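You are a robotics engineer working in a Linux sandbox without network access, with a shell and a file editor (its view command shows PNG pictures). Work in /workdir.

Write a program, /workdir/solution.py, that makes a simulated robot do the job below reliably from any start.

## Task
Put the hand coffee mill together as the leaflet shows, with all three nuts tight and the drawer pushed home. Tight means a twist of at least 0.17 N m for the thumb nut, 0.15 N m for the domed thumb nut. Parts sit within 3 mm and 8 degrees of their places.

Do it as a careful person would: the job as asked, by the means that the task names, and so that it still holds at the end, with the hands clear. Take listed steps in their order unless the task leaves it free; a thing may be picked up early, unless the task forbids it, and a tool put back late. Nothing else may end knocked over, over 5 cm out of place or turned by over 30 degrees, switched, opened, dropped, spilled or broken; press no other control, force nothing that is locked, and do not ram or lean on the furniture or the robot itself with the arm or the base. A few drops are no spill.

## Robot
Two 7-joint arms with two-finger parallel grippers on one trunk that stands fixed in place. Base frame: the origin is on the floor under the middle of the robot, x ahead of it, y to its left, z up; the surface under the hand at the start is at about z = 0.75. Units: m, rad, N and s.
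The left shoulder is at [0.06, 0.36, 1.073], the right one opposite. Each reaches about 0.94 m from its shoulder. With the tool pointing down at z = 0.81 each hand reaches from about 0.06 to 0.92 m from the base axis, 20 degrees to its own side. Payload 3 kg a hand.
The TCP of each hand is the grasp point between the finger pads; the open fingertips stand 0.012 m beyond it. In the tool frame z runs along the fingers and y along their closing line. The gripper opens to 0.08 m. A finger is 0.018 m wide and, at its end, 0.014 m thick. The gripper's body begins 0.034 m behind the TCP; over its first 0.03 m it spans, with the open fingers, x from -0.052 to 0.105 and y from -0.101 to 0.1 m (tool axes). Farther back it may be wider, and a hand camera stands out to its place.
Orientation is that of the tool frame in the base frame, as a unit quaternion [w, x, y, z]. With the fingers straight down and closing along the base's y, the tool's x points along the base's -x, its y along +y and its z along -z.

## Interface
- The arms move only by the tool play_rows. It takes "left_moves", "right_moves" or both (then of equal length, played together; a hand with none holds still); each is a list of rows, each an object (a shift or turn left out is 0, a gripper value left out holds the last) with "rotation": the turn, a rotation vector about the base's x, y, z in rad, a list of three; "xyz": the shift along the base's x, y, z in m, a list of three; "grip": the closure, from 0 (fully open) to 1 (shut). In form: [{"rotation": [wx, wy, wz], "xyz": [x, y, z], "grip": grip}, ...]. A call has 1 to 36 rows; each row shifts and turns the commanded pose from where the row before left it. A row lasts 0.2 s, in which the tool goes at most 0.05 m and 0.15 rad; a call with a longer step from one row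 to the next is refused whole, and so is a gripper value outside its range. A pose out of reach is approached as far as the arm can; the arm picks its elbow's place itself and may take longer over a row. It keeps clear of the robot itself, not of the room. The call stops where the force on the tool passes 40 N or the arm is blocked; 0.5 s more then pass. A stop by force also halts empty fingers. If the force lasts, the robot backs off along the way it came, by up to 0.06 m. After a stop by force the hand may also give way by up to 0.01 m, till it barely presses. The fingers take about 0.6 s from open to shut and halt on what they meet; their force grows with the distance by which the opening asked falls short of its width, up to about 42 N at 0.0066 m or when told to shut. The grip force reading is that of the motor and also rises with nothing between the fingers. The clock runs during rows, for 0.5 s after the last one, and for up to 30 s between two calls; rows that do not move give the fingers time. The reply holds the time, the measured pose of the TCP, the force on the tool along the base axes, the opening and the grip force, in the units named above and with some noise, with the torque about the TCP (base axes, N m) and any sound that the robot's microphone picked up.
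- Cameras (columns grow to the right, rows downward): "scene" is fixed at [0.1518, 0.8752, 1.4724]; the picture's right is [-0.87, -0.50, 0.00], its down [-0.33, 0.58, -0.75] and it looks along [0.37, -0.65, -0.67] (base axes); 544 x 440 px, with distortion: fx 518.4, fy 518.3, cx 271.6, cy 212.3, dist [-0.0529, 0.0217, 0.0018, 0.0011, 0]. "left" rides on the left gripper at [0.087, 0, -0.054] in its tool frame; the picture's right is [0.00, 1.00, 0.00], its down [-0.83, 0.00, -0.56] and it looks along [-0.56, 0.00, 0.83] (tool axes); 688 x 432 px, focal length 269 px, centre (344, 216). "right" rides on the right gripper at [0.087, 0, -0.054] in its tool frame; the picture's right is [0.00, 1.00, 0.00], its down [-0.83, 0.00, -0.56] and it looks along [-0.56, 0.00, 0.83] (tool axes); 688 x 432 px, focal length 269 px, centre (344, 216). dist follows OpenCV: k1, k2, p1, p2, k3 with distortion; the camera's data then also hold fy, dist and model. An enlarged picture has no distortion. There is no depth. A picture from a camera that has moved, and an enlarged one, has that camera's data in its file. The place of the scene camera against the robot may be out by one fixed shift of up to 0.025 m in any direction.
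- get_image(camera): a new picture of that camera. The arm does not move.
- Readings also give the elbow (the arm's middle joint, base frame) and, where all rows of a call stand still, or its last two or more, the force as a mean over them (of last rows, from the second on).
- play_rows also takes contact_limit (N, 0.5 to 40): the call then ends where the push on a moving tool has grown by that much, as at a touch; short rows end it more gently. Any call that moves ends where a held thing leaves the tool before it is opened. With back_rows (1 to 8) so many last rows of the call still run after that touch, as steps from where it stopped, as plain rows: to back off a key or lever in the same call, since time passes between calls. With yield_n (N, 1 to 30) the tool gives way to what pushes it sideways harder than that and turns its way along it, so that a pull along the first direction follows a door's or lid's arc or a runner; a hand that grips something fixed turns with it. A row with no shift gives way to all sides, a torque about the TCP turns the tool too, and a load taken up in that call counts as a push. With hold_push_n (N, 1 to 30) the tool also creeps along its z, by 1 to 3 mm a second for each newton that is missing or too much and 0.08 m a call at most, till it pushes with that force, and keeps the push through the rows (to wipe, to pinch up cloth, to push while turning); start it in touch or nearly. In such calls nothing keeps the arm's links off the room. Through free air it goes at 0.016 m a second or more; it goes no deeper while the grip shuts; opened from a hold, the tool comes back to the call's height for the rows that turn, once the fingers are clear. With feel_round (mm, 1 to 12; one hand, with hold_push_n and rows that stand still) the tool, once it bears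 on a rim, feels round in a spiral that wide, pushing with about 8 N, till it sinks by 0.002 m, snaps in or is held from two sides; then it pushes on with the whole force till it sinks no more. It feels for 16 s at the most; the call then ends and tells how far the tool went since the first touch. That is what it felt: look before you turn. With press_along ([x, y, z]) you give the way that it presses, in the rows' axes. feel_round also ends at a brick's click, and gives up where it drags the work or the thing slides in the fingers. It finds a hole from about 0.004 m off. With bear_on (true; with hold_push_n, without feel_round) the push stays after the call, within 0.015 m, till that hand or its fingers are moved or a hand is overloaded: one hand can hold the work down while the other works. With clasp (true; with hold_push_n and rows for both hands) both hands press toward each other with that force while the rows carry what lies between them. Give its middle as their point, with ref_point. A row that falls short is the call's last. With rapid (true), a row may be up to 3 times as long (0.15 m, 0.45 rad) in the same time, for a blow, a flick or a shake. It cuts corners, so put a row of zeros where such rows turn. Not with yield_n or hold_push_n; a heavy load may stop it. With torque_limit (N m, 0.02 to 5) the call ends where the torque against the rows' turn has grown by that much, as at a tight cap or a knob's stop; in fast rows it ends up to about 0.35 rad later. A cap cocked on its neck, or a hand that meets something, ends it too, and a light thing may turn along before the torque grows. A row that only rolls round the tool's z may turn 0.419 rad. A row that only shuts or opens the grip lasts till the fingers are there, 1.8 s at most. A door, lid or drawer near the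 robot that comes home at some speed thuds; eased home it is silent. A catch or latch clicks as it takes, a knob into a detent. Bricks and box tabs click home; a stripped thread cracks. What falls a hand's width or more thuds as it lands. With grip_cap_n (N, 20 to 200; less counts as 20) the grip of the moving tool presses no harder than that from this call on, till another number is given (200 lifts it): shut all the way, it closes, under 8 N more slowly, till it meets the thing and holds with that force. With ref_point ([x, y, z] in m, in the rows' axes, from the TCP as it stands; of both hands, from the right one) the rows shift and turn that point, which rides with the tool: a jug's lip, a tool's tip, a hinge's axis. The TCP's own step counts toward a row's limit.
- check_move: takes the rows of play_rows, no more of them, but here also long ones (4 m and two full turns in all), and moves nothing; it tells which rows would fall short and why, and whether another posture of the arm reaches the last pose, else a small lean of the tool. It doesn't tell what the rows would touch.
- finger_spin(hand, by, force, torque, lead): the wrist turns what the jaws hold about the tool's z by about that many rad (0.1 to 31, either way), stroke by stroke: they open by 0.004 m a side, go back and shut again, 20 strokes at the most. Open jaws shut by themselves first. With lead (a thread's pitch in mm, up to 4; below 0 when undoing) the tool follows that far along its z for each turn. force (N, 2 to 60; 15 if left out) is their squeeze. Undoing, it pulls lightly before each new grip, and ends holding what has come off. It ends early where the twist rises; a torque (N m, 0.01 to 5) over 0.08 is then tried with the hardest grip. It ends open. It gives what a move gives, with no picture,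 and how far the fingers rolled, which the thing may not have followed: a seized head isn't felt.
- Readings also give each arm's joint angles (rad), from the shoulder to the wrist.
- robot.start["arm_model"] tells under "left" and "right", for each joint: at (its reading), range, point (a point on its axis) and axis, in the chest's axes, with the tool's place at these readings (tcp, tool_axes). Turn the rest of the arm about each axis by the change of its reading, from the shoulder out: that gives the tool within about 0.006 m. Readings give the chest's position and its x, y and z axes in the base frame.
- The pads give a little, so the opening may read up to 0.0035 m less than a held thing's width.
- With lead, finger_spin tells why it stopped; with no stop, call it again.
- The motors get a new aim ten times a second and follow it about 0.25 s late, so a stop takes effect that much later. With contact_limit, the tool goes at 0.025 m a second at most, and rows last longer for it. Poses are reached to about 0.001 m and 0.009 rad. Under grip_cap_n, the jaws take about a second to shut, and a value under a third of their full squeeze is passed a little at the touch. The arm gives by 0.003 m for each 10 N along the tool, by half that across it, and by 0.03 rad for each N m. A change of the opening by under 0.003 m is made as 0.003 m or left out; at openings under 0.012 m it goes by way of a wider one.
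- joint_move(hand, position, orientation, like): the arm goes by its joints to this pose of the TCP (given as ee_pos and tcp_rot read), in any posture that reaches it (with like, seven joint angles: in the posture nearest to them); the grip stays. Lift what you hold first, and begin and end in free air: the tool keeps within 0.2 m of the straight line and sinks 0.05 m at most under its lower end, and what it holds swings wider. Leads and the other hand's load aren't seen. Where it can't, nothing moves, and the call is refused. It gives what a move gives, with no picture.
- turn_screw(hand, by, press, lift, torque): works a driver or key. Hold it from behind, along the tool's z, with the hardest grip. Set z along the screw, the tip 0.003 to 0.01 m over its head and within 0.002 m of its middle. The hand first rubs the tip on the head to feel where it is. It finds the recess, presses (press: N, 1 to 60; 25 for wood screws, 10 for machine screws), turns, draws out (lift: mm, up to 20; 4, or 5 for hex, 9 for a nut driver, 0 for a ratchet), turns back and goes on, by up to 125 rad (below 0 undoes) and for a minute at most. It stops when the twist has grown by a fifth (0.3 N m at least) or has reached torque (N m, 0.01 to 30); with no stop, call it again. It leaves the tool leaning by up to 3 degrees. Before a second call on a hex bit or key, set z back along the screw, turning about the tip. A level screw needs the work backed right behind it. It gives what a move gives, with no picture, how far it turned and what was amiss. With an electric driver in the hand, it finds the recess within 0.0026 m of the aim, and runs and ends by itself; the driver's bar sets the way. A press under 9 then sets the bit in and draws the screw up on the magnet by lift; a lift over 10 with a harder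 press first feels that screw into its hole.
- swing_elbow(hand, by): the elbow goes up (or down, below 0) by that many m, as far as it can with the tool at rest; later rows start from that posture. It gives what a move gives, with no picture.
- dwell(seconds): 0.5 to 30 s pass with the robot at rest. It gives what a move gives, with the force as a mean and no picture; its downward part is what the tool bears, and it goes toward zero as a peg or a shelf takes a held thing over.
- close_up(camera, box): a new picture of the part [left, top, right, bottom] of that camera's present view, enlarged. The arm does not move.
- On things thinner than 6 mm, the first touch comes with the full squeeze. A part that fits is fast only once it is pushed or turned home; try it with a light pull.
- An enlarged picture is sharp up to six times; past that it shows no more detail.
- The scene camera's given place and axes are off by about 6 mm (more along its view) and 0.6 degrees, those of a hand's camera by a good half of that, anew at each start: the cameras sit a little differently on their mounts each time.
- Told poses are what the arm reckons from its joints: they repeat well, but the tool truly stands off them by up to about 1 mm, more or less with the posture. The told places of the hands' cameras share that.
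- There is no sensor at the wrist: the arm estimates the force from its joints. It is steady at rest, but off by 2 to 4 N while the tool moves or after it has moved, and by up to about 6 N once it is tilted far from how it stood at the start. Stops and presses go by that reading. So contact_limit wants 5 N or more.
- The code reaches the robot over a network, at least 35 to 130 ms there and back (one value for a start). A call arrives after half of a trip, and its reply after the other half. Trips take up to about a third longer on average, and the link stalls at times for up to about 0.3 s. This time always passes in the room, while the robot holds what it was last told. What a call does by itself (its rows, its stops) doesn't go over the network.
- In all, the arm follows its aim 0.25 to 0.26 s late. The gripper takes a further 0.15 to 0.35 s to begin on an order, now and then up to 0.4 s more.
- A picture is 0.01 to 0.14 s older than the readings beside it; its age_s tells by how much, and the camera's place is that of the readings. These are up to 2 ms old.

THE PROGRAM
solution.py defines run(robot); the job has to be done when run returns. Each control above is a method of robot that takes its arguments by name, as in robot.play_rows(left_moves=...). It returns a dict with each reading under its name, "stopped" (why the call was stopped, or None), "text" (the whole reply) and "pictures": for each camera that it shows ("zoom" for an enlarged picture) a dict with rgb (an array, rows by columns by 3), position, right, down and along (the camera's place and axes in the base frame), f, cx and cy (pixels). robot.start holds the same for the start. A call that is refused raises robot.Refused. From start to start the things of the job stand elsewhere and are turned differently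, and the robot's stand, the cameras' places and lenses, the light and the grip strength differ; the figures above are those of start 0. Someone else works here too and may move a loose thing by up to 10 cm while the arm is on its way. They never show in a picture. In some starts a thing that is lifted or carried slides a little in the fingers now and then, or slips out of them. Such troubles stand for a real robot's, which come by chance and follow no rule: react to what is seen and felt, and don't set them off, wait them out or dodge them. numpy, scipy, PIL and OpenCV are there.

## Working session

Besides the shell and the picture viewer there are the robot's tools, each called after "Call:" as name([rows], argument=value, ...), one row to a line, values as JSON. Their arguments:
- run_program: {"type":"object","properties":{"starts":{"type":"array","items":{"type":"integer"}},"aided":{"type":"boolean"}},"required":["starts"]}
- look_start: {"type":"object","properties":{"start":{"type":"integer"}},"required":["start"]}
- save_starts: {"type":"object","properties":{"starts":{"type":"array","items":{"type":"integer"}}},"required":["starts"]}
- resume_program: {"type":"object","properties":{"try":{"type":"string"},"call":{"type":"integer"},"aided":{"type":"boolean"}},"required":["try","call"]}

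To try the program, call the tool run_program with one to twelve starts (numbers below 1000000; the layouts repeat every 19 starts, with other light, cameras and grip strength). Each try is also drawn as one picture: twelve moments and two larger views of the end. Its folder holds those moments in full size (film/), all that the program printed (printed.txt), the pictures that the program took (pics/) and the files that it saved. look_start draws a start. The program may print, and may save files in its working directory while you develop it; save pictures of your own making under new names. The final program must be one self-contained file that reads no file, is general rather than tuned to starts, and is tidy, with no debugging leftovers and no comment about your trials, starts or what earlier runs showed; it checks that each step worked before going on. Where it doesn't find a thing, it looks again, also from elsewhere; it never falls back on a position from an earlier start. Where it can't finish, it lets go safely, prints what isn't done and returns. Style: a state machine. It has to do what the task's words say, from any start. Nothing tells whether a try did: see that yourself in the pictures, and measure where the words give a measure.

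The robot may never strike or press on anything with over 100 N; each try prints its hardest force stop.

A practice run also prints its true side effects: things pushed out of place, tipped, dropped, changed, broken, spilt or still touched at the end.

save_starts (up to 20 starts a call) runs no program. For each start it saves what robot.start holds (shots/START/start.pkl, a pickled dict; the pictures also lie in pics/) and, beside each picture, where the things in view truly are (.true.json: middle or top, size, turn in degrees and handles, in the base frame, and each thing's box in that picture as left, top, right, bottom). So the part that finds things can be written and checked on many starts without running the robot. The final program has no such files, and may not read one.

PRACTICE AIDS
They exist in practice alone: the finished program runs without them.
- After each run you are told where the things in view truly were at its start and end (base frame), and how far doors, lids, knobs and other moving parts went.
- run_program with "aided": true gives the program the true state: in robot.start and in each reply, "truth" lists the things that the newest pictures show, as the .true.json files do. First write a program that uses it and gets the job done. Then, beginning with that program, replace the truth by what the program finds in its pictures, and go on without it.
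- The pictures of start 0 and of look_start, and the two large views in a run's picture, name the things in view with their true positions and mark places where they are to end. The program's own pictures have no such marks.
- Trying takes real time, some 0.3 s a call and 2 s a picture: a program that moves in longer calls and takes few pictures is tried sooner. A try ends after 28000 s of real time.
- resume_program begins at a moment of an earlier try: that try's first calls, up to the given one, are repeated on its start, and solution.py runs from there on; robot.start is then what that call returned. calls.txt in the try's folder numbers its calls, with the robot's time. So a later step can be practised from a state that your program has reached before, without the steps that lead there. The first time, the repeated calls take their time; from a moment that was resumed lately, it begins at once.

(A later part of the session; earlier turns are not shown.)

```bash
cd /workdir && cat dev/g_crew.py
```

```text
# --------------------------------------------------------------------------- getting about and looking

# Where the left camera looks down on the table from: its place, and the hand's heading and lean.
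STATIONS = [*(((0.5, y, 1.2), 0, 0.46) for y in (0.55, 0.27, 0)),
            *(((0.75, y, 1.2), 0.9 * y - 3.1, 0.6) for y in (0, 0.28, 0.56))]
STEPS = (0 * X, -0.07 * X, 0.07 * Y)       # from a station to the places near it that give depth to its view
PERCHES = LID + np.array([-LID, 1, 1, 1, 14, 27, 40])       # the heights at which a fallen part may lie there, mm
TABLE_TOP = np.array([[0.2, -0.3], [1.0, 0.85]])

# How far a pose may be out along and about the base's axes, by what is known of it.
LYING = (0.005, 0.005, 0.001, 0.003, 0.003, 0.08)
ANYHOW = (0.003, 0.003, 0.003, 0.04, 0.04, 0.04)
ROUGHLY = (0.006, 0.006, 0.003, 0.12, 0.12, 0.2)
SEATED = (0.001, 0.001, 0.002, 0.03, 0.03, 0.04)
ON_AXIS = (0.0004, 0.0004, 0.003, 0.01, 0.01, 0.04)
MOUNT = (0.004, 0.004, 0.004, 0.006, 0.006, 0.006)
SAGS = (0.12, 0.27)             # the angles by which a part may well have given way in the fingers
SLIDES = (0.007, 0.014, 0.02)   # and how far it may have slid down in them
BESIDE = [5 * MM * level(angle) for angle in (0.4, 2.5, 4.6)]
DISTINCT, EVIDENT = 0.24, 55 * MM       # see distinctness and evidence
# The share of its edges by which a part is worth a closer look, counts as found, and as found beyond doubt.
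FAINT, SEEN, PLAIN = 0.33, 0.45, 0.62
BETTER = 0.08                   # how much more of them a less likely pose has to show


class NoWay(Setback):
    """An arm cannot get to where it was to go."""


def upright(frame):
    return pose((*frame[:2, 3], TABLE), yaw=yaw_of(frame))


def distinctness(shape, views, frame):
    """How much better the views bear out a shape at a frame than just beside it; one view alone counts for less."""
    beside = [support(laid([shape], views, shifted(frame, step))) for step in BESIDE]
    showing = sum(view.shows(carry(frame, shape.points[::9])).mean() > 0.3 for view in views)
    return (support(laid([shape], views, frame)) - np.mean(beside)) * min(showing / 2, 1)


def evidence(shape, views, frame):
    """The length of the edges that the views show of a shape at a frame, over what they show just beside it."""
    here, *beside = (matches(laid([shape], views, shifted(frame, step))) for step in (0 * X, *BESIDE))
    return (here.sum() - len(here) * np.mean([one.sum() / max(len(one), 1) for one in beside])) * shape.spacing


def best_turn(shape, views, frame, most):
    """The frame turned about its z, by no more than so much, if the views plainly favour that; else the frame."""
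    turns = [frame @ pose(yaw=angle) for angle in np.linspace(-most, most, 145)]
    scores = [(matches(laid([shape], views, one), 0.3 * MM) - 0.3).sum() for one in turns]
    return turns[np.argmax(scores)] if max(scores) > max(*scores[69:76], 0) + 10 else frame


def swung(frame, grip, angles):
    """A part's frame, swung either way by these angles about the line between the pads that grip it."""
    tool = frame @ grip
    return [pivoted(frame, carry(tool, Z * 7 * MM), tool[:3, 1] * angle * side) for angle in angles for side in (1, -1)]


def unlike(part, findings, most):
    """The frames of so many of the first findings, but for those in which a part lies as in an earlier one."""
    frames = []
    for _, frame in findings:
        steps = (inverse(one) @ frame for one in frames)
        if len(frames) < most and not any(np.linalg.norm(step[:3, 3]) < 8 * MM and tilt_of(step) < 0.3 and
                                          abs(wrap(yaw_of(step), 2 * math.pi / part.symmetry)) < 0.3 for step in steps):
            frames.append(frame)
    return frames


def tint_factor(part, views, frame, white):
    """How well the colour at a frame suits a part, from 0 to 1, in the view where it does so best."""
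    if part.tint is None:
        return 1
    tints = [tint for tint in (view.tint(part.shape, frame, white) for view in views) if tint is not None]
    return max((math.exp(-(np.linalg.norm(tint - part.tint) / 0.45) ** 4) for tint in tints), default=0)


class Crew:
    """The two arms at the bench: how they get about, and how they find and measure the parts."""

    def __init__(self, robot):
        self.bench = Bench(Arm(robot, "left"), Arm(robot, "right"))
        self.hold = None
        self.first_views, self.first_seen = [], []      # the views of the first survey, and the parts that it found
        self.opening, self.square, self.ears = opening_shape(), square_shape(), ears_shape()

    # ---- getting about

    def travel(self, arm, goal, opening=None):
        """Takes an arm over everything to a goal: as it is, or with the hand righted, or after a change of posture."""
        hold = self.hold if self.hold and self.hold.arm is arm else None
        other, width = self.bench.other(arm), max(arm.opening, opening or 0)
        cloud = np.vstack([self.bench.cloud(hold and hold.part), other.cloud(other.tool, other.joints, other.opening)])
        for anew, righted in product((False, True), repeat=2):
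            if anew and not righted and arm.solve(arm.aloft(goal)) is not None:
                arm.follow(self.bench.path(arm, arm.course(arm.aloft(arm.tool), 0), width, cloud, hold))
                arm.change_posture(arm.aloft(goal))
            way = self.bench.route(arm, goal, righted, width, cloud, hold)
            if way is None:
                continue
            trail = [arm.tool, *way]
            try:
                arm.follow(way, opening)
            except Blocked:
                self.bench.cruise = min(max(self.bench.cruise, arm.tool[2, 3]) + 0.05, TABLE + 0.35)
                raise
            arm.raise_elbow()
            short = apart(arm.tool, goal)
            if short < 8 * MM:
                return
            arm.retrace(trail)
            if short < 0.06:
                break
        raise NoWay(f"the {arm.side} arm finds no way")

    def park(self, arm):
        """Takes an arm aside. Where both work at the mill, the left one is the upper and has to leave first."""
        if apart(arm.tool, arm.parking) > 0.02:
            if arm is self.bench.right:
                self.park(self.bench.left)
            self.travel(arm, arm.parking)

    def call_in(self, arm):
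        """Makes an arm ready for close work."""
        self.park(self.bench.other(arm))
        if not arm.calibrated:
            self.calibrate(arm, self.circle_case(arm), [self.bench.case.frame])

    # ---- pictures

    def screened(self, view):
        return view.put_behind([(part.shape, part.frame) for part in self.bench.seen()])

    def look(self, arm, part=None, margin=9 * MM):
        """A view from where the hand is, enlarged round a part if one is given."""
        if self.hold:
            self.hold.part.frame = self.hold.arm.tool @ inverse(self.hold.grip)
        return self.screened(arm.look(part and part.corners(margin)))

    def look_from(self, arm, tools, part=None, margin=15 * MM):
        """A view from the first of these tool poses that the arm gets to; None if there is none."""
        for tool in islice(tools, 3):
            with suppress(NoWay, Refused):
                self.travel(arm, tool, SPAN)
                return self.look(arm, part, margin)
        return None

    def tour(self, steps):
        """For each station, the views from these steps beside it."""
        arm, groups = self.bench.left, []
        self.park(self.bench.right)
        for place, heading, lean in STATIONS:
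            tool = stance((0, 0, 0), heading, lean)
            tool = shifted(tool, place - (tool @ CAMERA)[:3, 3])
            groups.append([self.look_from(arm, [shifted(tool, step)]) for step in steps])
        return [group for group in groups if all(group)]

    # ---- the case

    def circle_case(self, arm):
        """Close views of the case from each side that the arm can reach."""
        case, views = self.bench.case, []
        bearing = arm.bearing(case.frame[:3, 3])
        asides = sorted(wrap(yaw_of(case.frame) - bearing + k * math.pi / 2 - 0.7 * arm.handed) for k in range(4))
        for aside in asides[::int(arm.handed)]:
            heading = bearing + aside + 0.7 * arm.handed
            tools = self.bench.viewpoints(arm, carry(case.frame, Z * 0.07), 0.11, heading, (-0.3, 0, 0.3))
            views.append(self.look_from(arm, tools, case))
        return [view for view in views if view]

    def calibrate(self, arm, views, guesses):
        """Works out together how a camera sits on its hand and where the case stands, near one of some guesses."""
        case = self.bench.case

        def fit(guess, reach):
            def place(numbers):
                frame, mount = nudged(guess, numbers[:6]), nudged(arm.mount, numbers[6:])
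                return [(view, case.shape, inverse(view.told @ mount) @ frame) for view in views]

            numbers, met = adjust(place, np.zeros(12), (0.01, 0.01, 0.0005, 0.001, 0.001, 0.05, *MOUNT), reach)
            return met, nudged(guess, numbers[:6]), nudged(arm.mount, numbers[6:])

        fits = [fit(upright(guess), reach * MM) for guess in guesses for reach in (6, 12, 24) if len(views) > 1]
        met, frame, mount = max(fits, key=lambda entry: entry[0], default=(0, None, None))
        if met < SEEN:
            case.known = False
            raise Setback("the case is not to be seen")
        arm.mount, arm.calibrated = mount, True
        self.bench.note(case, frame)
        for view in views:
            view.camera = view.told @ mount

    def orient_case(self, views):
        """Of the bare case's four sides, finds the one with the drawer's opening."""
        case = self.bench.case
        if self.bench.spindle.mounted:
            return
        frames = [case.frame @ pose(yaw=k * math.pi / 2) for k in range(4)]
        tops = [support(laid([case.shape], views, frame)) for frame in frames[:2]]
        fronts = frames[int(np.argmax(tops))::2]
        self.bench.note(case, max(fronts, key=lambda frame: (matches(laid([self.opening], views, frame)) - 0.3).sum()))

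    def face_case(self, arm, heading):
        """Measures the case with the hand turned about as it will be for its work there."""
        target = carry(self.bench.case.frame, Z * 0.07)
        if self.look_from(arm, self.bench.viewpoints(arm, target, 0.11, heading, (-0.3, 0))):
            self.sight_case(arm)

    def sight_case(self, arm):
        """Measures the case afresh from where the hand is."""
        case, shapes = self.bench.case, [self.bench.case.shape, self.opening]
        view = self.look(arm, case)
        guess = shifted(upright(case.frame), Z * np.clip(case.frame[2, 3] - TABLE, -1.5 * MM, 1.5 * MM))
        for reach in (3 * MM, 12 * MM):
            frame, met = locate(shapes, [view], guess, LYING, reach)
            if met > SEEN:
                self.bench.place_case(frame)
                return
        case.known = False
        raise Setback("the case is not where it was seen")

    def sight_square(self, arm):
        """Measures where the spindle's upper end stands and, if its square is in plain sight, how that is turned;
        tells whether it is."""
        spindle = self.bench.spindle
        guess = pose(carry(self.bench.case.frame @ spindle.entry, Z * SQUARE * MM), yaw=yaw_of(spindle.frame))
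        view = self.screened(arm.look(guess[:3, 3] + 0.018 * np.vstack([np.eye(3), -np.eye(3)])))
        view.screens = [screen for screen in view.screens if screen[0] is not spindle.shape]
        fits = [locate([self.square], [view], guess @ pose(yaw=yaw), (0.002, 0.002, 0.0003, 0, 0, 0.3), 4 * MM)
                for yaw in np.radians((0, 22, 45, 67))]
        frame, met = max(fits, key=lambda fit: fit[1])
        plain = met > PLAIN and view.shows(carry(frame, list(product(*self.square.boxes[0].T)))).mean() > 0.7
        if met > SEEN:
            spindle.frame = pose(frame[:3, 3] - Z * SQUARE * MM, yaw=yaw_of(frame if plain else guess))
        return plain

    # ---- the other parts

    def fit(self, part, views, guess, leeway, reach):
        """Locates a part. The lugs alone show how the ring burr is turned, so they are looked for all round."""
        frame, met = locate([part.shape], views, guess, leeway, reach)
        turned = best_turn(self.ears, views, frame, math.pi / 2) if part is self.bench.ring else frame
        if turned is frame:
            return frame, met
        return max((frame, met), locate([part.shape], views, turned, leeway, reach), key=lambda fit: fit[1])

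    def match(self, part, view, guesses, leeway, reaches, least=SEEN):
        """Gives a part the pose that a view bears out near some guesses, the likeliest first; tells if there is one."""
        best = least
        for reach, guess in product(reaches, guesses):
            frame, met = self.fit(part, [view], guess, np.array(leeway) * reach / reaches[0], reach)
            if met > best:
                part.frame, best = frame, met + BETTER
            if best > PLAIN + BETTER / 2:
                break
        return best > least

    def sight(self, arm, part, leeway, near=(), far=()):
        """Measures a part afresh from where the hand is; it may have come to one of some near or far frames."""
        if self.match(part, self.look(arm, part), [part.frame, *near], leeway, (4 * MM, 10 * MM)):
            return True
        return (bool(far) and self.match(part, self.look(arm), far, ROUGHLY, (8 * MM,), (SEEN + PLAIN) / 2)
                and self.match(part, self.screened(arm.look(part.corners())), [part.frame], leeway, (4 * MM,)))

    def sight_crank(self, arm):
        """Measures how the mounted crank is turned, if enough of it is in sight."""
        crank = self.bench.crank
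        view = self.look(arm, crank, 25 * MM)
        frame, met = locate([crank.shape], [view], best_turn(crank.shape, [view], crank.frame, 0.5),
                            (0.0005, 0.0005, 0.001, 0.01, 0.01, 0.05), 4 * MM)
        if met > SEEN:
            crank.frame = frame

    def gauge(self):
        """Measures how the held part sits between the fingers, and tells whether it could."""
        arm, part, grip, _ = self.hold
        frame = arm.tool @ inverse(grip)
        near = [*(shifted(frame, -Z * slide) for slide in SLIDES), *swung(frame, grip, SAGS)]
        seen = self.sight(arm, part, ANYHOW, near, swung(frame, grip, np.arange(0.5, 1.9, 0.25)))
        self.hold = self.hold._replace(grip=inverse(part.frame) @ arm.tool)
        return seen

    def fits_in(self, part):
        """A test for whether a part can lie at a frame: on the table top, and neither in nor under anything else."""
        def test(frame):
            solid = carry(frame, part.shape.cloud[::7])
            taller = self.bench.fixed[self.bench.fixed[:, 2] > solid[:, 2].max() + 0.06]
            return ((taken.query(solid[solid[:, 2] > solid[:, 2].min() + 6 * MM])[0] < 3 * MM).mean() < 0.2
                    and (np.linalg.norm((taller - part.middle(frame))[:, :2], axis=1) > 8 * MM).all()
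                    and part.middle(frame)[0] > NEAR_EDGE and solid[:, 2].min() > floor)

        floor = TABLE - (4 if self.bench.left.calibrated else 20) * MM
        taken = cKDTree(np.vstack([np.zeros((1, 3)), *(one.cloud for one in self.bench.seen() if one is not part)]))
        return test

    def perches(self, places):
        """For each of many places, one of the heights over the table at which a fallen part may lie there."""
        on_lid = np.abs(carry(inverse(self.bench.case.frame), np.pad(places, ((0, 0), (0, 1))))[:, :2]).max(1) < 0.078
        return on_lid * np.resize(PERCHES, len(places)) * MM

    def shortlist(self, part, views, found, leeway, most):
        """The better of some poses found in views from afar, fitted and rated anew, the likeliest first."""
        def rated(score, frame):
            return score * tint_factor(part, views, frame, self.bench.left.white), frame

        free = self.fits_in(part)
        frames = unlike(part, ranked(rated(*entry) for entry in found if free(entry[1])), most)
        fits = filter(free, (locate([part.shape], views, frame, leeway, 6 * MM)[0] for frame in frames))
        return ranked(rated(distinctness(part.shape, views, frame), frame) for frame in fits)

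    def spot(self, part, views, most=8, rests=None, area=TABLE_TOP):
        """Where views from afar may show a part on the table, upright or else in some ways of lying."""
        views = [self.screened(view) for view in views]
        found = [entry for rest in rests or part.rests[:1] for entry in scan(views, rest, area)]
        return self.shortlist(part, views, found, LYING, most)

    def make_out(self, part, views, guesses, reach):
        """The pose within reach of some guesses that views bear out best, and how well; the part may lie in any way."""
        def likely(frame):
            return free(frame) and tint_factor(part, views, frame, self.bench.left.white) > 0.3

        def merit(frame):
            rise = lowest(part.shape, frame) - TABLE
            doubt = 0.25 + 0.05 * (tilt_of(frame) > 0.1) + 0.2 * (4 * MM < rise < 30 * MM) + (not likely(frame))
            return (matches(laid([part.shape], views, frame)) - doubt).sum()

        def best_of(frames):
            fits = (self.fit(part, views, frame, ROUGHLY, 8 * MM) for frame in frames)
            frame, met = max(fits, key=lambda fit: merit(fit[0]))
            return frame, met * likely(frame)

        free, sieve = self.fits_in(part), Sieve(part.shape, views, self.perches)
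        frame, _ = best_of([*guesses, *unlike(part, sieve.sift(part.middle(guesses[0]), reach + 0.02, 100000), 8)])
        foot = (*part.middle(frame)[:2], lowest(part.shape, frame))
        round_ones = (shifted(rest.frame, foot) for rest in part.rests if len(rest.yaws) == 1)
        return best_of([frame, *round_ones, *unlike(part, sieve.sift(part.middle(frame), 6 * MM, 30000), 6)])

    def stands(self, part, frame):
        """An arm that can look closely at a part at a frame, and its viewpoints on two sides of it."""
        target, radius = part.middle(frame), np.ptp(part.shape.bounds, axis=0).max() / 2
        for arm in self.bench.arms:
            headings = arm.bearing(target) + np.array([0.7, -0.9]) * -arm.handed
            sides = [list(islice(self.bench.viewpoints(arm, target, radius, one, (0, 0.3)), 3)) for one in headings]
            if all(sides):
                return arm, sides
        return None

    def examine(self, part, *guesses):
        """Looks whether a part lies near some guesses, first round about and then closely, and takes note of it
        if so; None if no arm can look there."""
        for margin, least in ((70 * MM, FAINT), (15 * MM, SEEN)):
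            arm, sides = self.stands(part, guesses[0]) or (None, None)
            if arm is None:
                return None
            self.call_in(arm)
            last, part.frame = part.frame, guesses[0]
            views = [view for view in (self.look_from(arm, tools, part, margin) for tools in sides) if view]
            frame, met = self.make_out(part, views, guesses, margin) if views else (None, 0)
            part.frame, guesses = last, [frame]
            if met < least or evidence(part.shape, views, frame) < EVIDENT:
                return False
        self.bench.note(part, frame)
        return True

    def confirm(self, part, spots):
        """Examines the likeliest spots till one holds the part; those that were in vain before count for less.
        A distinct one that no arm can look at from two sides is taken on trust."""
        def near(frame, place):
            return np.linalg.norm((part.middle(frame) - place)[:2]) < 15 * MM

        def promise(spot):
            return spot[0] * 0.6 ** sum(near(spot[1], place) for place in part.in_vain)

        spots, looks = sorted((spot for spot in spots if spot[0] > DISTINCT / 2), key=promise, reverse=True), 0
        while spots and looks < 3 and not part.known:
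            place = part.middle(spots[0][1])
            there = self.examine(part, *(frame for _, frame in spots if near(frame, place)))
            if there is None and promise(spots[0]) > DISTINCT:
                self.bench.note(part, spots[0][1])
            looks += there is not None
            spots = [spot for spot in spots if not near(spot[1], place)]
            part.in_vain = () if part.known else (*part.in_vain, place)
        return part.known

    def search(self, part, views, area):
        """Looks for a part in these views, lying in any way on the table or on the mill."""
        spots = self.spot(part, views, 14, part.rests, area)
        round_mill = Sieve(part.shape, views, self.perches).sift(self.bench.case.middle(), 0.16, 300000)
        return self.confirm(part, spots + self.shortlist(part, views, round_mill, ROUGHLY, 12))

    def search_table(self, part, attempt):
        """Looks for a part from all stations; if it has left its first place, only at what has changed since."""
        views = [view for view, in self.tour([STEPS[attempt % len(STEPS)]])]
        for view in views if part in self.first_seen else ():
            view.earlier = min(self.first_views, key=lambda one: apart(one.told, view.told))
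            view.earlier.camera = view.earlier.told @ self.bench.left.mount
        return self.search(part, views, TABLE_TOP)

    def search_near(self, part):
        """Looks for a part round the place where it was last."""
        arm, last = self.bench.left, np.array([*part.middle()[:2], TABLE])
        self.call_in(arm)
        views = self.circle_case(arm) if np.linalg.norm(last - self.bench.case.frame[:3, 3]) < 0.16 else []
        if views:
            self.sight_case(arm)
        for aside, lean in ((0.6, 0.45), (-2.4, 0.6)):
            tool = stance((0, 0, 0), arm.bearing(last) + aside, lean)
            tools = (shifted(tool, last + Z * 0.36 - back * level(arm.bearing(last)) - (tool @ CAMERA)[:3, 3])
                     for back in np.arange(0, 0.3, 0.04))
            views.append(self.look_from(arm, (one for one in tools if self.bench.ease(arm, [one], SPAN, self.bench.cloud()))))
        return self.search(part, [view for view in views if view], last[:2] + [[-0.216], [0.216]])

    def search_entry(self, part):
        """Looks for a part on its way into the mill, if that is where it was last."""
        entry, way = self.bench.nearest_entry(part), self.bench.way(part)
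        off = (part.frame - entry)[:3, 3] * (1, 1, 0)
        return (np.linalg.norm(np.cross(off, way)) < 0.025 and np.linalg.norm(off) < 0.07
                and self.examine(part, *(shifted(entry, way * (off @ way + step * MM)) for step in (0, 10, -10, 20))))

    def spot_case(self, far):
        """Finds the case in views from the stations."""
        arm, case = self.bench.left, self.bench.case
        mill = [part for part in self.bench.parts if part.mounted]
        for part in (case, *mill):
            part.known = False
        groups = [far] if arm.calibrated else [far[:len(far) // 2], far[len(far) // 2:]]    # alike in their errors
        spots = ranked(spot for group in groups for spot in self.spot(case, group, 5))
        for part in mill:
            part.known = True
        if not arm.calibrated:
            self.calibrate(arm, far, [frame for _, frame in spots[:4]])
        elif spots and spots[0][0] > DISTINCT / 2:
            frame, yaw = spots[0][1], yaw_of(case.frame)
            self.bench.note(case, pose(frame[:3, 3], yaw=yaw + wrap(yaw_of(frame) - yaw, math.pi / 2)))
        self.orient_case(far)

    def measure_case(self, far):
        """Measures the case, and the left camera with it, in views from the stations and in close ones."""
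        views = [*map(self.screened, far), *self.circle_case(self.bench.left)]
        self.calibrate(self.bench.left, views, [self.bench.case.frame])
        self.orient_case(views)

    def find_bottles(self, views):
        """Their smooth sides show poorly in a relief, so they are looked for by their shape."""
        bottle = Part("bottle", bottle_shape(), 4, None, [])
        for score, frame in self.spot(bottle, views, 14):
            foot = carry(frame, bottle.shape.cloud[::9] * (1, 1, 0))
            if score > DISTINCT / 2 and all(covered(foot, one.cloud, 3 * MM).mean() < 0.1 for one in self.bench.seen()):
                self.bench.bottles.append(replace(bottle, shape=bottle_shape(), frame=frame, known=True))

    def survey(self):
        """Finds the parts, the largest first, and the relief of everything else on the table."""
        def reliefs():
            for view in (view for group in groups for view in group):
                view.camera = view.told @ bench.left.mount
            return np.vstack([relief(group) for group in groups])

        bench = self.bench
        if not self.first_views:
            bench.left.mount, bench.left.calibrated = np.eye(4), False
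        groups = self.tour(STEPS)
        firsts = [group[0] for group in groups]
        self.spot_case(firsts)
        bench.raise_skyline(reliefs())
        self.measure_case(firsts)
        points = reliefs()
        bench.bottles.clear()
        bench.raise_skyline(points)
        wanted = [part for part in (bench.drawer, bench.hopper, bench.crank, bench.ring, bench.spindle, bench.collar,
                                    *bench.nuts, bench.dome) if not part.known]
        for part in wanted:
            spots = self.spot(part, firsts)
            if spots and spots[0][0] > DISTINCT:
                bench.note(part, spots[0][1])
        self.find_bottles(firsts)
        bench.raise_skyline(points)
        for part in wanted:
            if not part.known:
                self.confirm(part, self.spot(part, firsts))
        bench.raise_skyline(points)
        if not self.first_views:
            self.first_views, self.first_seen = sum(groups, []), bench.seen()
```

```bash
cd /workdir && cat dev/h_job.py
```

```text
# --------------------------------------------------------------------------- the job

STEP_UP = 8                 # how much too high the drawer is brought before the case, mm
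# The stages of its far end from there: how far before, beside and over its entry, mm, and how far askew, rad.
ONTO_PLINTH = ((94, -3, STEP_UP, 0.1), (78, -3, STEP_UP, 0.1), (78, -3, 0, 0.1))
CORNER_FIRST = ((69, -3, 0, 0.1), (69, 2, 0, 0.1), (62, 1.5, 0, 0.04), (54, 0, 0, 0))
# How far past home each push on the drawer aims, and how near to home it has then to be seen, mm. A push that aims
# past home ends at the drawer's stop, so each leaves less to be asked of the picture.
PUSHES = ((1, 1), (3, 2.5), (6, 3))
HOME = 1.5 * MM             # how near to its seat a nut has to be seen
SETBACKS_A_STEP, MOVES_A_STEP = 10, 16
TIME_ALLOWED = 4000         # s


class State(Enum):
    SURVEY = auto()         # find the parts and the obstacles
    PLAN = auto()           # choose what to do next
    FIND = auto()           # look for a part whose place is not known
    MEASURE = auto()        # see how the spindle's square is turned
    GRASP = auto()
    CARRY = auto()
    SEAT = auto()           # put the held part into its place on the mill
    CHECK = auto()          # see that it sits there
    SET_DOWN = auto()       # put the held part on the table
    SHOVE = auto()          # push a part that no hand can take into another place or pose
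    TIGHTEN = auto()
    PUSH = auto()           # push the drawer home
    RECOVER = auto()        # get free after a setback
    LEAVE = auto()          # take the hands clear and tell what is not done
    END = auto()


class Job:
    """The state machine. Each state is a method that returns the next one, or raises a setback."""

    def __init__(self, robot):
        self.crew = Crew(robot)
        self.bench = self.crew.bench
        self.step = self.bench.case         # the first part of the leaflet that is not done
        self.move = None
        self.ways_out = {}                  # for a hand in a tight place, the pose that frees it
        self.setbacks, self.moves = Counter(), Counter()
        self.surveyed = self.measured = False

    def run(self):
        state = State.SURVEY
        while state is not State.END:
            try:
                state = getattr(self, state.name.lower())()
            except Exception as trouble:
                state = self.take_note(trouble)

    def take_note(self, trouble):
        """Books a setback; after every few, the whole table is looked over afresh."""
        print(f"{self.step.name}: {trouble}")
        self.setbacks[self.step] += 1
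        if self.setbacks[self.step] % 4 == 0:
            self.surveyed = False
        if isinstance(trouble, Dropped):
            self.lose_hold()
        return State.RECOVER if self.setbacks[self.step] < SETBACKS_A_STEP + 4 else State.LEAVE

    def lose_hold(self):
        hold, self.crew.hold = self.crew.hold, None
        if hold:
            frame = hold.arm.tool @ inverse(hold.grip)
            hold.part.frame, hold.part.known = shifted(frame, Z * (TABLE - lowest(hold.part.shape, frame))), False

    def come_out(self):
        while self.ways_out:
            arm, tool = self.ways_out.popitem()
            arm.go(tool)

    # ---- choosing and finding

    def survey(self):
        self.crew.survey()
        self.surveyed = True
        return State.PLAN

    def missing(self):
        """A part that has to be found before going on."""
        return next((part for part in self.bench.parts
                     if not part.known and (part is self.step or part.frame is not None)), None)

    def plan(self):
        bench = self.bench
        if all(part.done for part in bench.parts):
            return State.LEAVE
        part = self.step = next(part for part in bench.parts if not part.done)
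        bench.caution, clock = 1, max(arm.reading["t"] for arm in bench.arms)
        if self.setbacks[part] >= SETBACKS_A_STEP or self.moves[part] >= MOVES_A_STEP or clock > TIME_ALLOWED:
            return State.LEAVE
        if not self.surveyed:
            return State.SURVEY
        if self.missing():
            return State.FIND
        if part.mounted:
            return State.PUSH if part is bench.drawer else State.TIGHTEN
        if part is bench.crank and not self.measured:
            return State.MEASURE
        self.moves[part] += 1
        if part is bench.case:
            self.move = None if self.moves[part] > 8 or bench.roomy(part.frame, 1 / self.moves[part]) else bench.relocation()
            part.done = self.move is None
            return State.PLAN if part.done else State.GRASP
        self.move = bench.safest(lambda: bench.moves(part))
        return State.GRASP if self.move else State.SHOVE

    def find(self):
        crew, part = self.crew, self.missing()
        if part is self.bench.case:
            views = [view for view, in crew.tour(STEPS[:1])]
            crew.spot_case(views)
            crew.measure_case(views)
            return State.PLAN
        if part.frame is None or not (part is self.step and crew.search_entry(part)
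                                      or crew.examine(part, part.frame) or crew.search_near(part)):
            if not crew.search_table(part, self.setbacks[self.step]):
                part.frame = None
                raise Setback(f"the {part.name} is nowhere to be seen")
        if part is self.step:
            self.bench.admit(part)
        return State.PLAN

    def measure(self):
        crew, bench, arm = self.crew, self.bench, self.bench.left
        bench.kept_side = next((side for _, side, _, _ in bench.brakes(bench.built(bench.crank))), math.nan)
        crew.call_in(arm)
        square = carry(bench.spindle.frame, Z * SQUARE * MM)
        for tool in islice(bench.viewpoints(arm, square, 0.01, heading_of(arm.tool), (0,)), 0, None, 3):
            with suppress(NoWay):
                crew.travel(arm, tool)
                crew.sight_case(arm)
                self.measured = crew.sight_square(arm)
            if self.measured:
                return State.PLAN
        raise Setback("the spindle's square is not to be seen")

    # ---- taking and placing

    def grasp(self):
        crew, hold = self.crew, self.move.hold
        arm, part, before = hold.arm, hold.part, hold.part.frame
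        crew.call_in(arm)
        if self.move.fitting and part is self.bench.drawer:
            crew.face_case(arm, heading_of(self.move.goal @ hold.grip))     # the held drawer hides the case
        part.spoilt += (part.frame @ hold.grip,)
        crew.travel(arm, shifted(part.frame @ hold.grip, Z * HOVER), min(hold.width + TO_TAKE, SPAN))
        lying = lowest(part.shape, part.frame) < TABLE + 3 * MM and tilt_of(part.frame) < 0.1
        part.known = crew.sight(arm, part, LYING if lying else ANYHOW)
        if not part.known or apart(part.frame, before) > 5 * MM or np.linalg.norm(turn_between(part.frame, before)) > 0.2:
            part.spoilt = part.spoilt[:-1]
            return State.PLAN
        tool = part.frame @ hold.grip
        self.ways_out[arm] = shifted(tool, Z * HOVER)
        arm.go(shifted(tool, Z * 18 * MM))
        if arm.feel(tool) > 2 * MM:
            raise Setback(f"the fingers met something on the way down to the {part.name}")
        arm.settle(tool)
        arm.grip(0)
        if not hold.width - 4 * MM < arm.opening < hold.width + 2 * MM:
            arm.grip(min(hold.width + TO_TAKE, SPAN))
            part.known = False
            raise Setback(f"the fingers did not close on the {part.name} as they should")
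        crew.hold, part.spoilt = hold._replace(grip=inverse(part.frame) @ arm.tool), ()
        self.ways_out.clear()
        if part is self.bench.drawer:
            arm.shift(self.bench.way_free())
        arm.shift(Z * (8 * MM if part is self.bench.case else RISE))
        lifted = arm.tool @ inverse(crew.hold.grip)
        self.check_hold()
        sagged = np.linalg.norm(turn_between(part.frame, lifted) * (1, 1, 0)) > 0.1
        if lying and self.move.fitting and (sagged or apart(crew.hold.grip, hold.grip) > 4 * MM):
            raise Setback(f"the {part.name} has begun to slide in the fingers")
        return State.CARRY

    def check_hold(self):
        if not self.crew.gauge():
            raise Setback(f"the {self.crew.hold.part.name} does not sit in the fingers as it should")

    def bring(self, tool):
        """Takes the load to a tool pose, round the mill rather than over it."""
        hold = self.crew.hold
        for beside in islice(self.bench.detours(hold, tool), 1):
            with suppress(NoWay):
                self.crew.travel(hold.arm, beside)
        self.crew.travel(hold.arm, tool)

    def carry(self):
        hold, goal = self.crew.hold, self.move.goal
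        if not self.move.fitting:
            self.bring(shifted(goal @ hold.grip, Z * 14 * MM))
            return State.SET_DOWN
        if apart(hold.grip, self.move.hold.grip) > 2 * MM or not np.allclose(hold.grip, self.move.hold.grip, atol=0.08):
            goal = self.bench.landing(hold, self.bench.cloud(hold.part), {})[1]
        if goal is None:
            raise Setback(f"the {hold.part.name} has turned in the fingers")
        gate = shifted(goal @ hold.grip, self.bench.way(hold.part) * hold.part.gates[0] * MM)
        self.bring(shifted(gate, Z * STEP_UP * MM) if hold.part is self.bench.drawer else gate)
        return State.SEAT

    def aim(self, gate):
        """The tool pose that puts the held part at its entry, from fresh measures of both."""
        crew, bench = self.crew, self.bench
        arm, part = crew.hold.arm, crew.hold.part
        self.check_hold()
        crew.sight_case(arm)
        over_spindle = part.entry[2, 3] + gate * part.way[2] > 0.13
        if over_spindle:
            crew.sight_square(arm)
        entry = bench.nearest_entry(part)
        if np.linalg.norm(turn_between(part.frame, entry)) > 0.85:
            raise Setback(f"the {part.name} has turned in the fingers")
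        if over_spindle:
            entry[:2, 3] = bench.spindle.frame[:2, 3]
        return entry @ crew.hold.grip

    def advance(self, gate, end):
        """Takes the held part from one distance before its entry to a lesser one, or else back; tells which."""
        arm, part = self.crew.hold.arm, self.crew.hold.part
        tool, way = self.aim(gate), self.bench.way(part)
        if apart(arm.tool, shifted(tool, way * gate)) > 3 * MM:
            arm.go(shifted(tool, way * gate))
            tool = self.aim(gate)
        arm.settle(shifted(tool, way * gate))
        goal, allowed = shifted(tool, way * end), 2 * MM if end > 0 else part.slack - end
        if arm.feel(goal) < allowed or arm.wriggle(goal, -way) < allowed:
            return True
        arm.go(shifted(tool, way * gate))
        return False

    def slide_in(self):
        """Sets the drawer's far end on the plinth, which gives it its height, works it into the opening corner
        first, and slides it in as far as the hand has room; tells whether it went."""
        def poised(back, aside, up, skew):
            skewed = pivoted(tool, carry(entry, DRAWER_END), Z * skew)
            return shifted(skewed, entry[:3, :3] @ (aside, -back, up) * MM)

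        self.check_hold()
        arm, drawer, grip, width = self.crew.hold
        entry, way, cloud = self.bench.nearest_entry(drawer), self.bench.way(drawer), self.bench.cloud(drawer)
        tool = pivoted(entry, entry[:3, 3], entry[:3, 0] * -0.015) @ grip
        for stage in ONTO_PLINTH:
            arm.settle(poised(*stage))
        for stage in CORNER_FIRST:
            arm.feel(poised(*stage))
        spare = min(room(shifted(tool, Z * rise), width + TO_LET_GO, cloud, 1) for rise in (0, CLEAR))
        goal = shifted(tool, -way * np.clip(spare - 5 * MM, 0, 10 * MM))
        short = arm.feel(goal)
        if short > 3 * MM:
            short = arm.wriggle(goal, -way)
            short = arm.feel(shifted(arm.tool, -way * short))
        return short < 12 * MM

    def seat(self):
        crew, bench = self.crew, self.bench
        arm, part = crew.hold.arm, crew.hold.part
        way, stops = bench.way(part), np.array([*part.gates, -1]) * MM
        self.ways_out[arm], self.measured = arm.tool, False
        if not (self.slide_in() if part is bench.drawer else
                all(any(self.advance(*stage) for _ in range(3)) for stage in zip(stops, stops[1:]))):
            raise Setback(f"the {part.name} will not go in")
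        part.frame, part.mounted = bench.on_way(part, arm.tool @ inverse(crew.hold.grip)), True
        width, crew.hold = crew.hold.width, None
        self.ways_out.clear()
        arm.grip(width + TO_LET_GO)
        arm.shift(Z * CLEAR)
        arm.shift(way * max(part.gates[0] * MM - CLEAR, 10 * MM))
        return State.CHECK

    def check(self):
        hold, part = self.move.hold, self.step
        self.crew.sight_case(hold.arm)
        part.known = self.crew.sight(hold.arm, part, SEATED, swung(part.frame, hold.grip, SAGS))
        if not self.bench.admit(part):
            raise Setback(f"the {part.name} does not sit in its place")
        return State.PLAN

    def set_down(self):
        crew, seen = self.crew, self.crew.gauge()
        arm, part, grip, width = crew.hold
        if seen and np.linalg.norm(turn_between(part.frame, self.move.goal)) < 0.25:
            arm.settle(shifted(self.move.goal @ grip, Z * 10 * MM))
        foot = min(lowest(part.shape, arm.tool @ inverse(grip)) + 1 * MM, underside(arm.tool))
        arm.feel(shifted(arm.tool, Z * (TABLE - foot)))
        self.lose_hold()
        arm.grip(min(width + TO_LET_GO, SPAN))
        arm.shift(Z * HOVER)
        if tilt_of(part.frame) < 0.3:
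            part.frame = upright(part.frame)
            part.known = crew.sight(arm, part, LYING)
        return State.PLAN

    def shove(self):
        crew, bench, part = self.crew, self.bench, self.step
        shove = bench.safest(lambda: bench.shoves(part))
        part.known, part.spoilt = False, ()
        if shove:
            arm, pushed, start, end = shove
            crew.call_in(arm)
            crew.travel(arm, shifted(start, Z * HOVER), 0)
            self.ways_out[arm] = arm.tool
            if arm.feel(start) < 2 * MM:
                arm.feel(end, FIRM if pushed is bench.case else TOUCH)
                bench.note(pushed, shifted(pushed.frame, (arm.tool - start)[:3, 3] * (1, 1, 0)))
                pushed.known = False
        raise Setback("no hand could take it as it lay")

    # ---- screwing and pushing

    def over_nut(self, nut, heading):
        """The tool pose that grips a nut on its thread, and how far the nut has yet to go down."""
        crew, bench = self.crew, self.bench
        crew.sight_case(bench.left)
        home = bench.home(nut)[:3, 3]
        nut.frame = pose((*home[:2], nut.frame[2, 3]))
        if not crew.sight(bench.left, nut, ON_AXIS):
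            nut.mounted = nut.known = False
            raise Setback(f"the {nut.name} is not on its thread")
        return bench.screw_tool(nut, nut.frame[:3, 3], heading), nut.frame[2, 3] - home[2]

    def run_down(self, nut, heading, sweep):
        """Screws a nut on till it has come home and the fingers slip on it, then tries whether it is tight."""
        arm = self.bench.left
        tool, gap = self.over_nut(nut, heading)
        arm.go(shifted(tool, Z * 14 * MM))
        if arm.feel(tool) > 2 * MM:
            raise Setback(f"the fingers met something on the way down to the {nut.name}")
        stroke, gaps = arm.stroke_rows(sweep, nut.pinches[0].width * MM, SCREW_OPENING), [gap]
        while len(gaps) < 9 or gaps[-9] - gaps[-1] > 1 * MM:
            arm.settle(tool)
            arm.play(stroke * (36 // len(stroke)))
            tool, gap = self.over_nut(nut, heading)
            gaps.append(gap)
            if max(gaps[-3:]) < HOME:
                arm.settle(tool)
                tight = arm.withstands(nut.twist * (1.05 if max(gaps[-5:]) < HOME else 1.2))
                arm.go(tool)
                if tight:
                    return
        raise Setback(f"the {nut.name} does not go home")

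    def stop_crank(self):
        """Puts the right hand in the way of the crank's knob; returns that side and the window left for the nut."""
        crew, bench = self.crew, self.bench
        crew.park(bench.left)
        for bench.caution, least in product(CAUTIONS, (FAIR_SWEEP, LEAST_SWEEP)):
            for stop, side, heading, sweep in bench.brakes(bench.cloud(bench.dome, bench.crank), least):
                if abs(wrap(side - yaw_of(bench.crank.frame))) > KNOB_ROOM:
                    with suppress(NoWay):
                        crew.travel(bench.right, stop @ pose(-Z * STAND_OFF), 0)
                        self.ways_out[bench.right] = bench.right.tool
                        bench.right.go(stop)
                        return side, heading, sweep
        raise Setback("there is no room to stop the crank")

    def turn_crank(self, heading, sweep):
        """Turns the crank, by its tight nut, to the side where the leaflet shows it."""
        bench, arm = self.bench, self.bench.left
        for _ in range(12):
            self.crew.sight_crank(arm)
            ahead = wrap(yaw_of(bench.crank.frame) - yaw_of(bench.case.frame) - 3.06) + 3.06
            if ahead < 0.06:
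                return
            angle = min(ahead, sweep)
            arm.settle(self.over_nut(bench.dome, heading)[0])
            arm.play(arm.stroke_rows(angle, bench.dome.pinches[0].width * MM, SCREW_OPENING))
            bench.crank.frame = bench.crank.frame @ pose(yaw=-angle)

    def tighten(self):
        crew, bench, nut = self.crew, self.bench, self.step
        left, right = bench.arms
        if nut is bench.dome:
            side, heading, sweep = self.stop_crank()
        else:
            heading, sweep = bench.safest(lambda: [bench.window(nut, bench.cloud(nut), LEAST_SWEEP)]) or (None, None)
            if sweep is None:
                raise Setback("there is no room to turn it")
            crew.call_in(left)
        crew.travel(left, shifted(bench.screw_tool(nut, nut.frame[:3, 3], heading), Z * HOVER), SCREW_OPENING)
        self.ways_out[left] = left.tool
        self.run_down(nut, heading, sweep)
        nut.done = True
        if nut is bench.dome:
            bench.crank.frame = pose(bench.crank.frame[:3, 3], yaw=side + 0.3)
            right.go(self.ways_out.pop(right))
            self.turn_crank(heading, sweep)
        self.come_out()
        return State.PLAN

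    def face_drawer(self, arm, grip):
        """Looks at the drawer from before it; returns whether it was seen, and the way from its knob's home to its
        knob. The grip is the pose of the fingers at that home, in the case's axes."""
        crew, bench, drawer = self.crew, self.bench, self.bench.drawer
        way = bench.way(drawer)
        crew.travel(arm, shifted(bench.case.frame @ grip, way * (drawer.rest_of_way * MM + RUN_UP) + Z * OUTLOOK), 0)
        crew.sight_case(arm)
        places = [shifted(bench.home(drawer), way * out) for out in np.arange(0, 0.11, 0.012)]
        far = [*places[:5], *map(bench.hanging, places[4:])]
        seen = crew.sight(arm, drawer, (0.003, 0.003, 0.002, 0.02, 0.02, 0.02), [bench.hanging(drawer.frame)], far)
        return seen, carry(drawer.frame, DRAWER_KNOB) - carry(bench.home(drawer), DRAWER_KNOB)

    def lift_drawer(self, arm, touch):
        """Takes the hanging drawer by its knob, which the fingers would touch at a pose, and slides it in level."""
        bench, drawer = self.bench, self.bench.drawer
        way = bench.way(drawer)
        self.ways_out[arm] = shifted(touch, way * RUN_UP + Z * HOVER)
        arm.follow(between(arm.tool, shifted(touch, way * RUN_UP), stride=0.02), KNOB_OPENING)
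        arm.feel(shifted(touch, -way * 16 * MM))
        arm.grip(0)
        grip, entry = inverse(drawer.frame) @ arm.tool, bench.case.frame @ drawer.entry
        arm.feel(pose(bench.on_way(drawer, drawer.frame)[:3, 3], entry[:3, :3]) @ grip, FIRM)
        arm.feel(shifted(entry, -way * 12 * MM) @ grip)
        drawer.frame = arm.tool @ inverse(grip)
        arm.grip(KNOB_OPENING)
        self.come_out()

    def push(self):
        bench, drawer = self.bench, self.bench.drawer
        arm, tool = bench.safest(lambda: [bench.pusher(bench.cloud(drawer))]) or (None, None)
        if arm is None:
            raise Setback("there is no room to push it")
        self.crew.call_in(arm)
        grip = inverse(bench.case.frame) @ tool
        seen, off = self.face_drawer(arm, grip)
        for beyond, allowed in PUSHES:
            if seen and off[2] < -5 * MM:
                self.lift_drawer(arm, shifted(bench.case.frame @ grip, off))
                seen, off = self.face_drawer(arm, grip)
            if not seen:
                break
            tool, way = bench.case.frame @ grip, bench.way(drawer)
            arm.go(shifted(tool, off + way * (max(drawer.rest_of_way * MM - off @ way, 0) + RUN_UP)))
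            self.ways_out[arm] = arm.tool
            out = arm.feel(shifted(tool, -way * beyond * MM), 12) - beyond * MM
            drawer.frame = shifted(bench.home(drawer), way * max(out, 0))
            self.come_out()
            seen, off = self.face_drawer(arm, grip)
            if seen and out < 6 * MM and off @ way < allowed * MM:
                drawer.done = True
                return State.PLAN
        drawer.known = drawer.mounted = seen
        raise Setback("the drawer does not go home")

    # ---- getting free

    def recover(self):
        crew, bench = self.crew, self.bench
        if crew.hold and crew.hold.arm.opening < 0.4 * crew.hold.width:
            self.lose_hold()
        self.come_out()
        if crew.hold is None:
            return State.PLAN
        doubt = 0 if crew.gauge() else np.ptp(crew.hold.part.shape.bounds, axis=0).max()     # how far it may hang down
        hold = crew.hold
        cloud = np.vstack([bench.cloud(hold.part), bench.case.cloud[:0 if hold.part is bench.case else None]])
        here = hold.part.middle(hold.arm.tool @ inverse(hold.grip))
        spots = [here[:2], *bench.free_spots(here, cloud)]
        for goal, _ in bench.set_downs(hold, spots, cloud, heading_of(hold.arm.tool)):
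            self.move = Move(hold, shifted(goal, Z * doubt), False)
            return State.CARRY
        self.move = Move(hold, hold.arm.tool @ inverse(hold.grip), False)
        return State.SET_DOWN

    def leave(self):
        hold, self.crew.hold = self.crew.hold, None
        for arm in self.bench.arms:
            with suppress(Exception):
                if hold and hold.arm is arm:
                    arm.feel(at_height(arm.tool, TABLE + 15 * MM))
                    arm.grip(min(arm.opening + TO_TAKE, SPAN))
                self.crew.park(arm)
        undone = [part.name for part in self.bench.parts if not part.done]
        print(f"Not done: {', '.join(undone)}." if undone else "The mill is put together.")
        return State.END


def run(robot):
    Job(robot).run()
```

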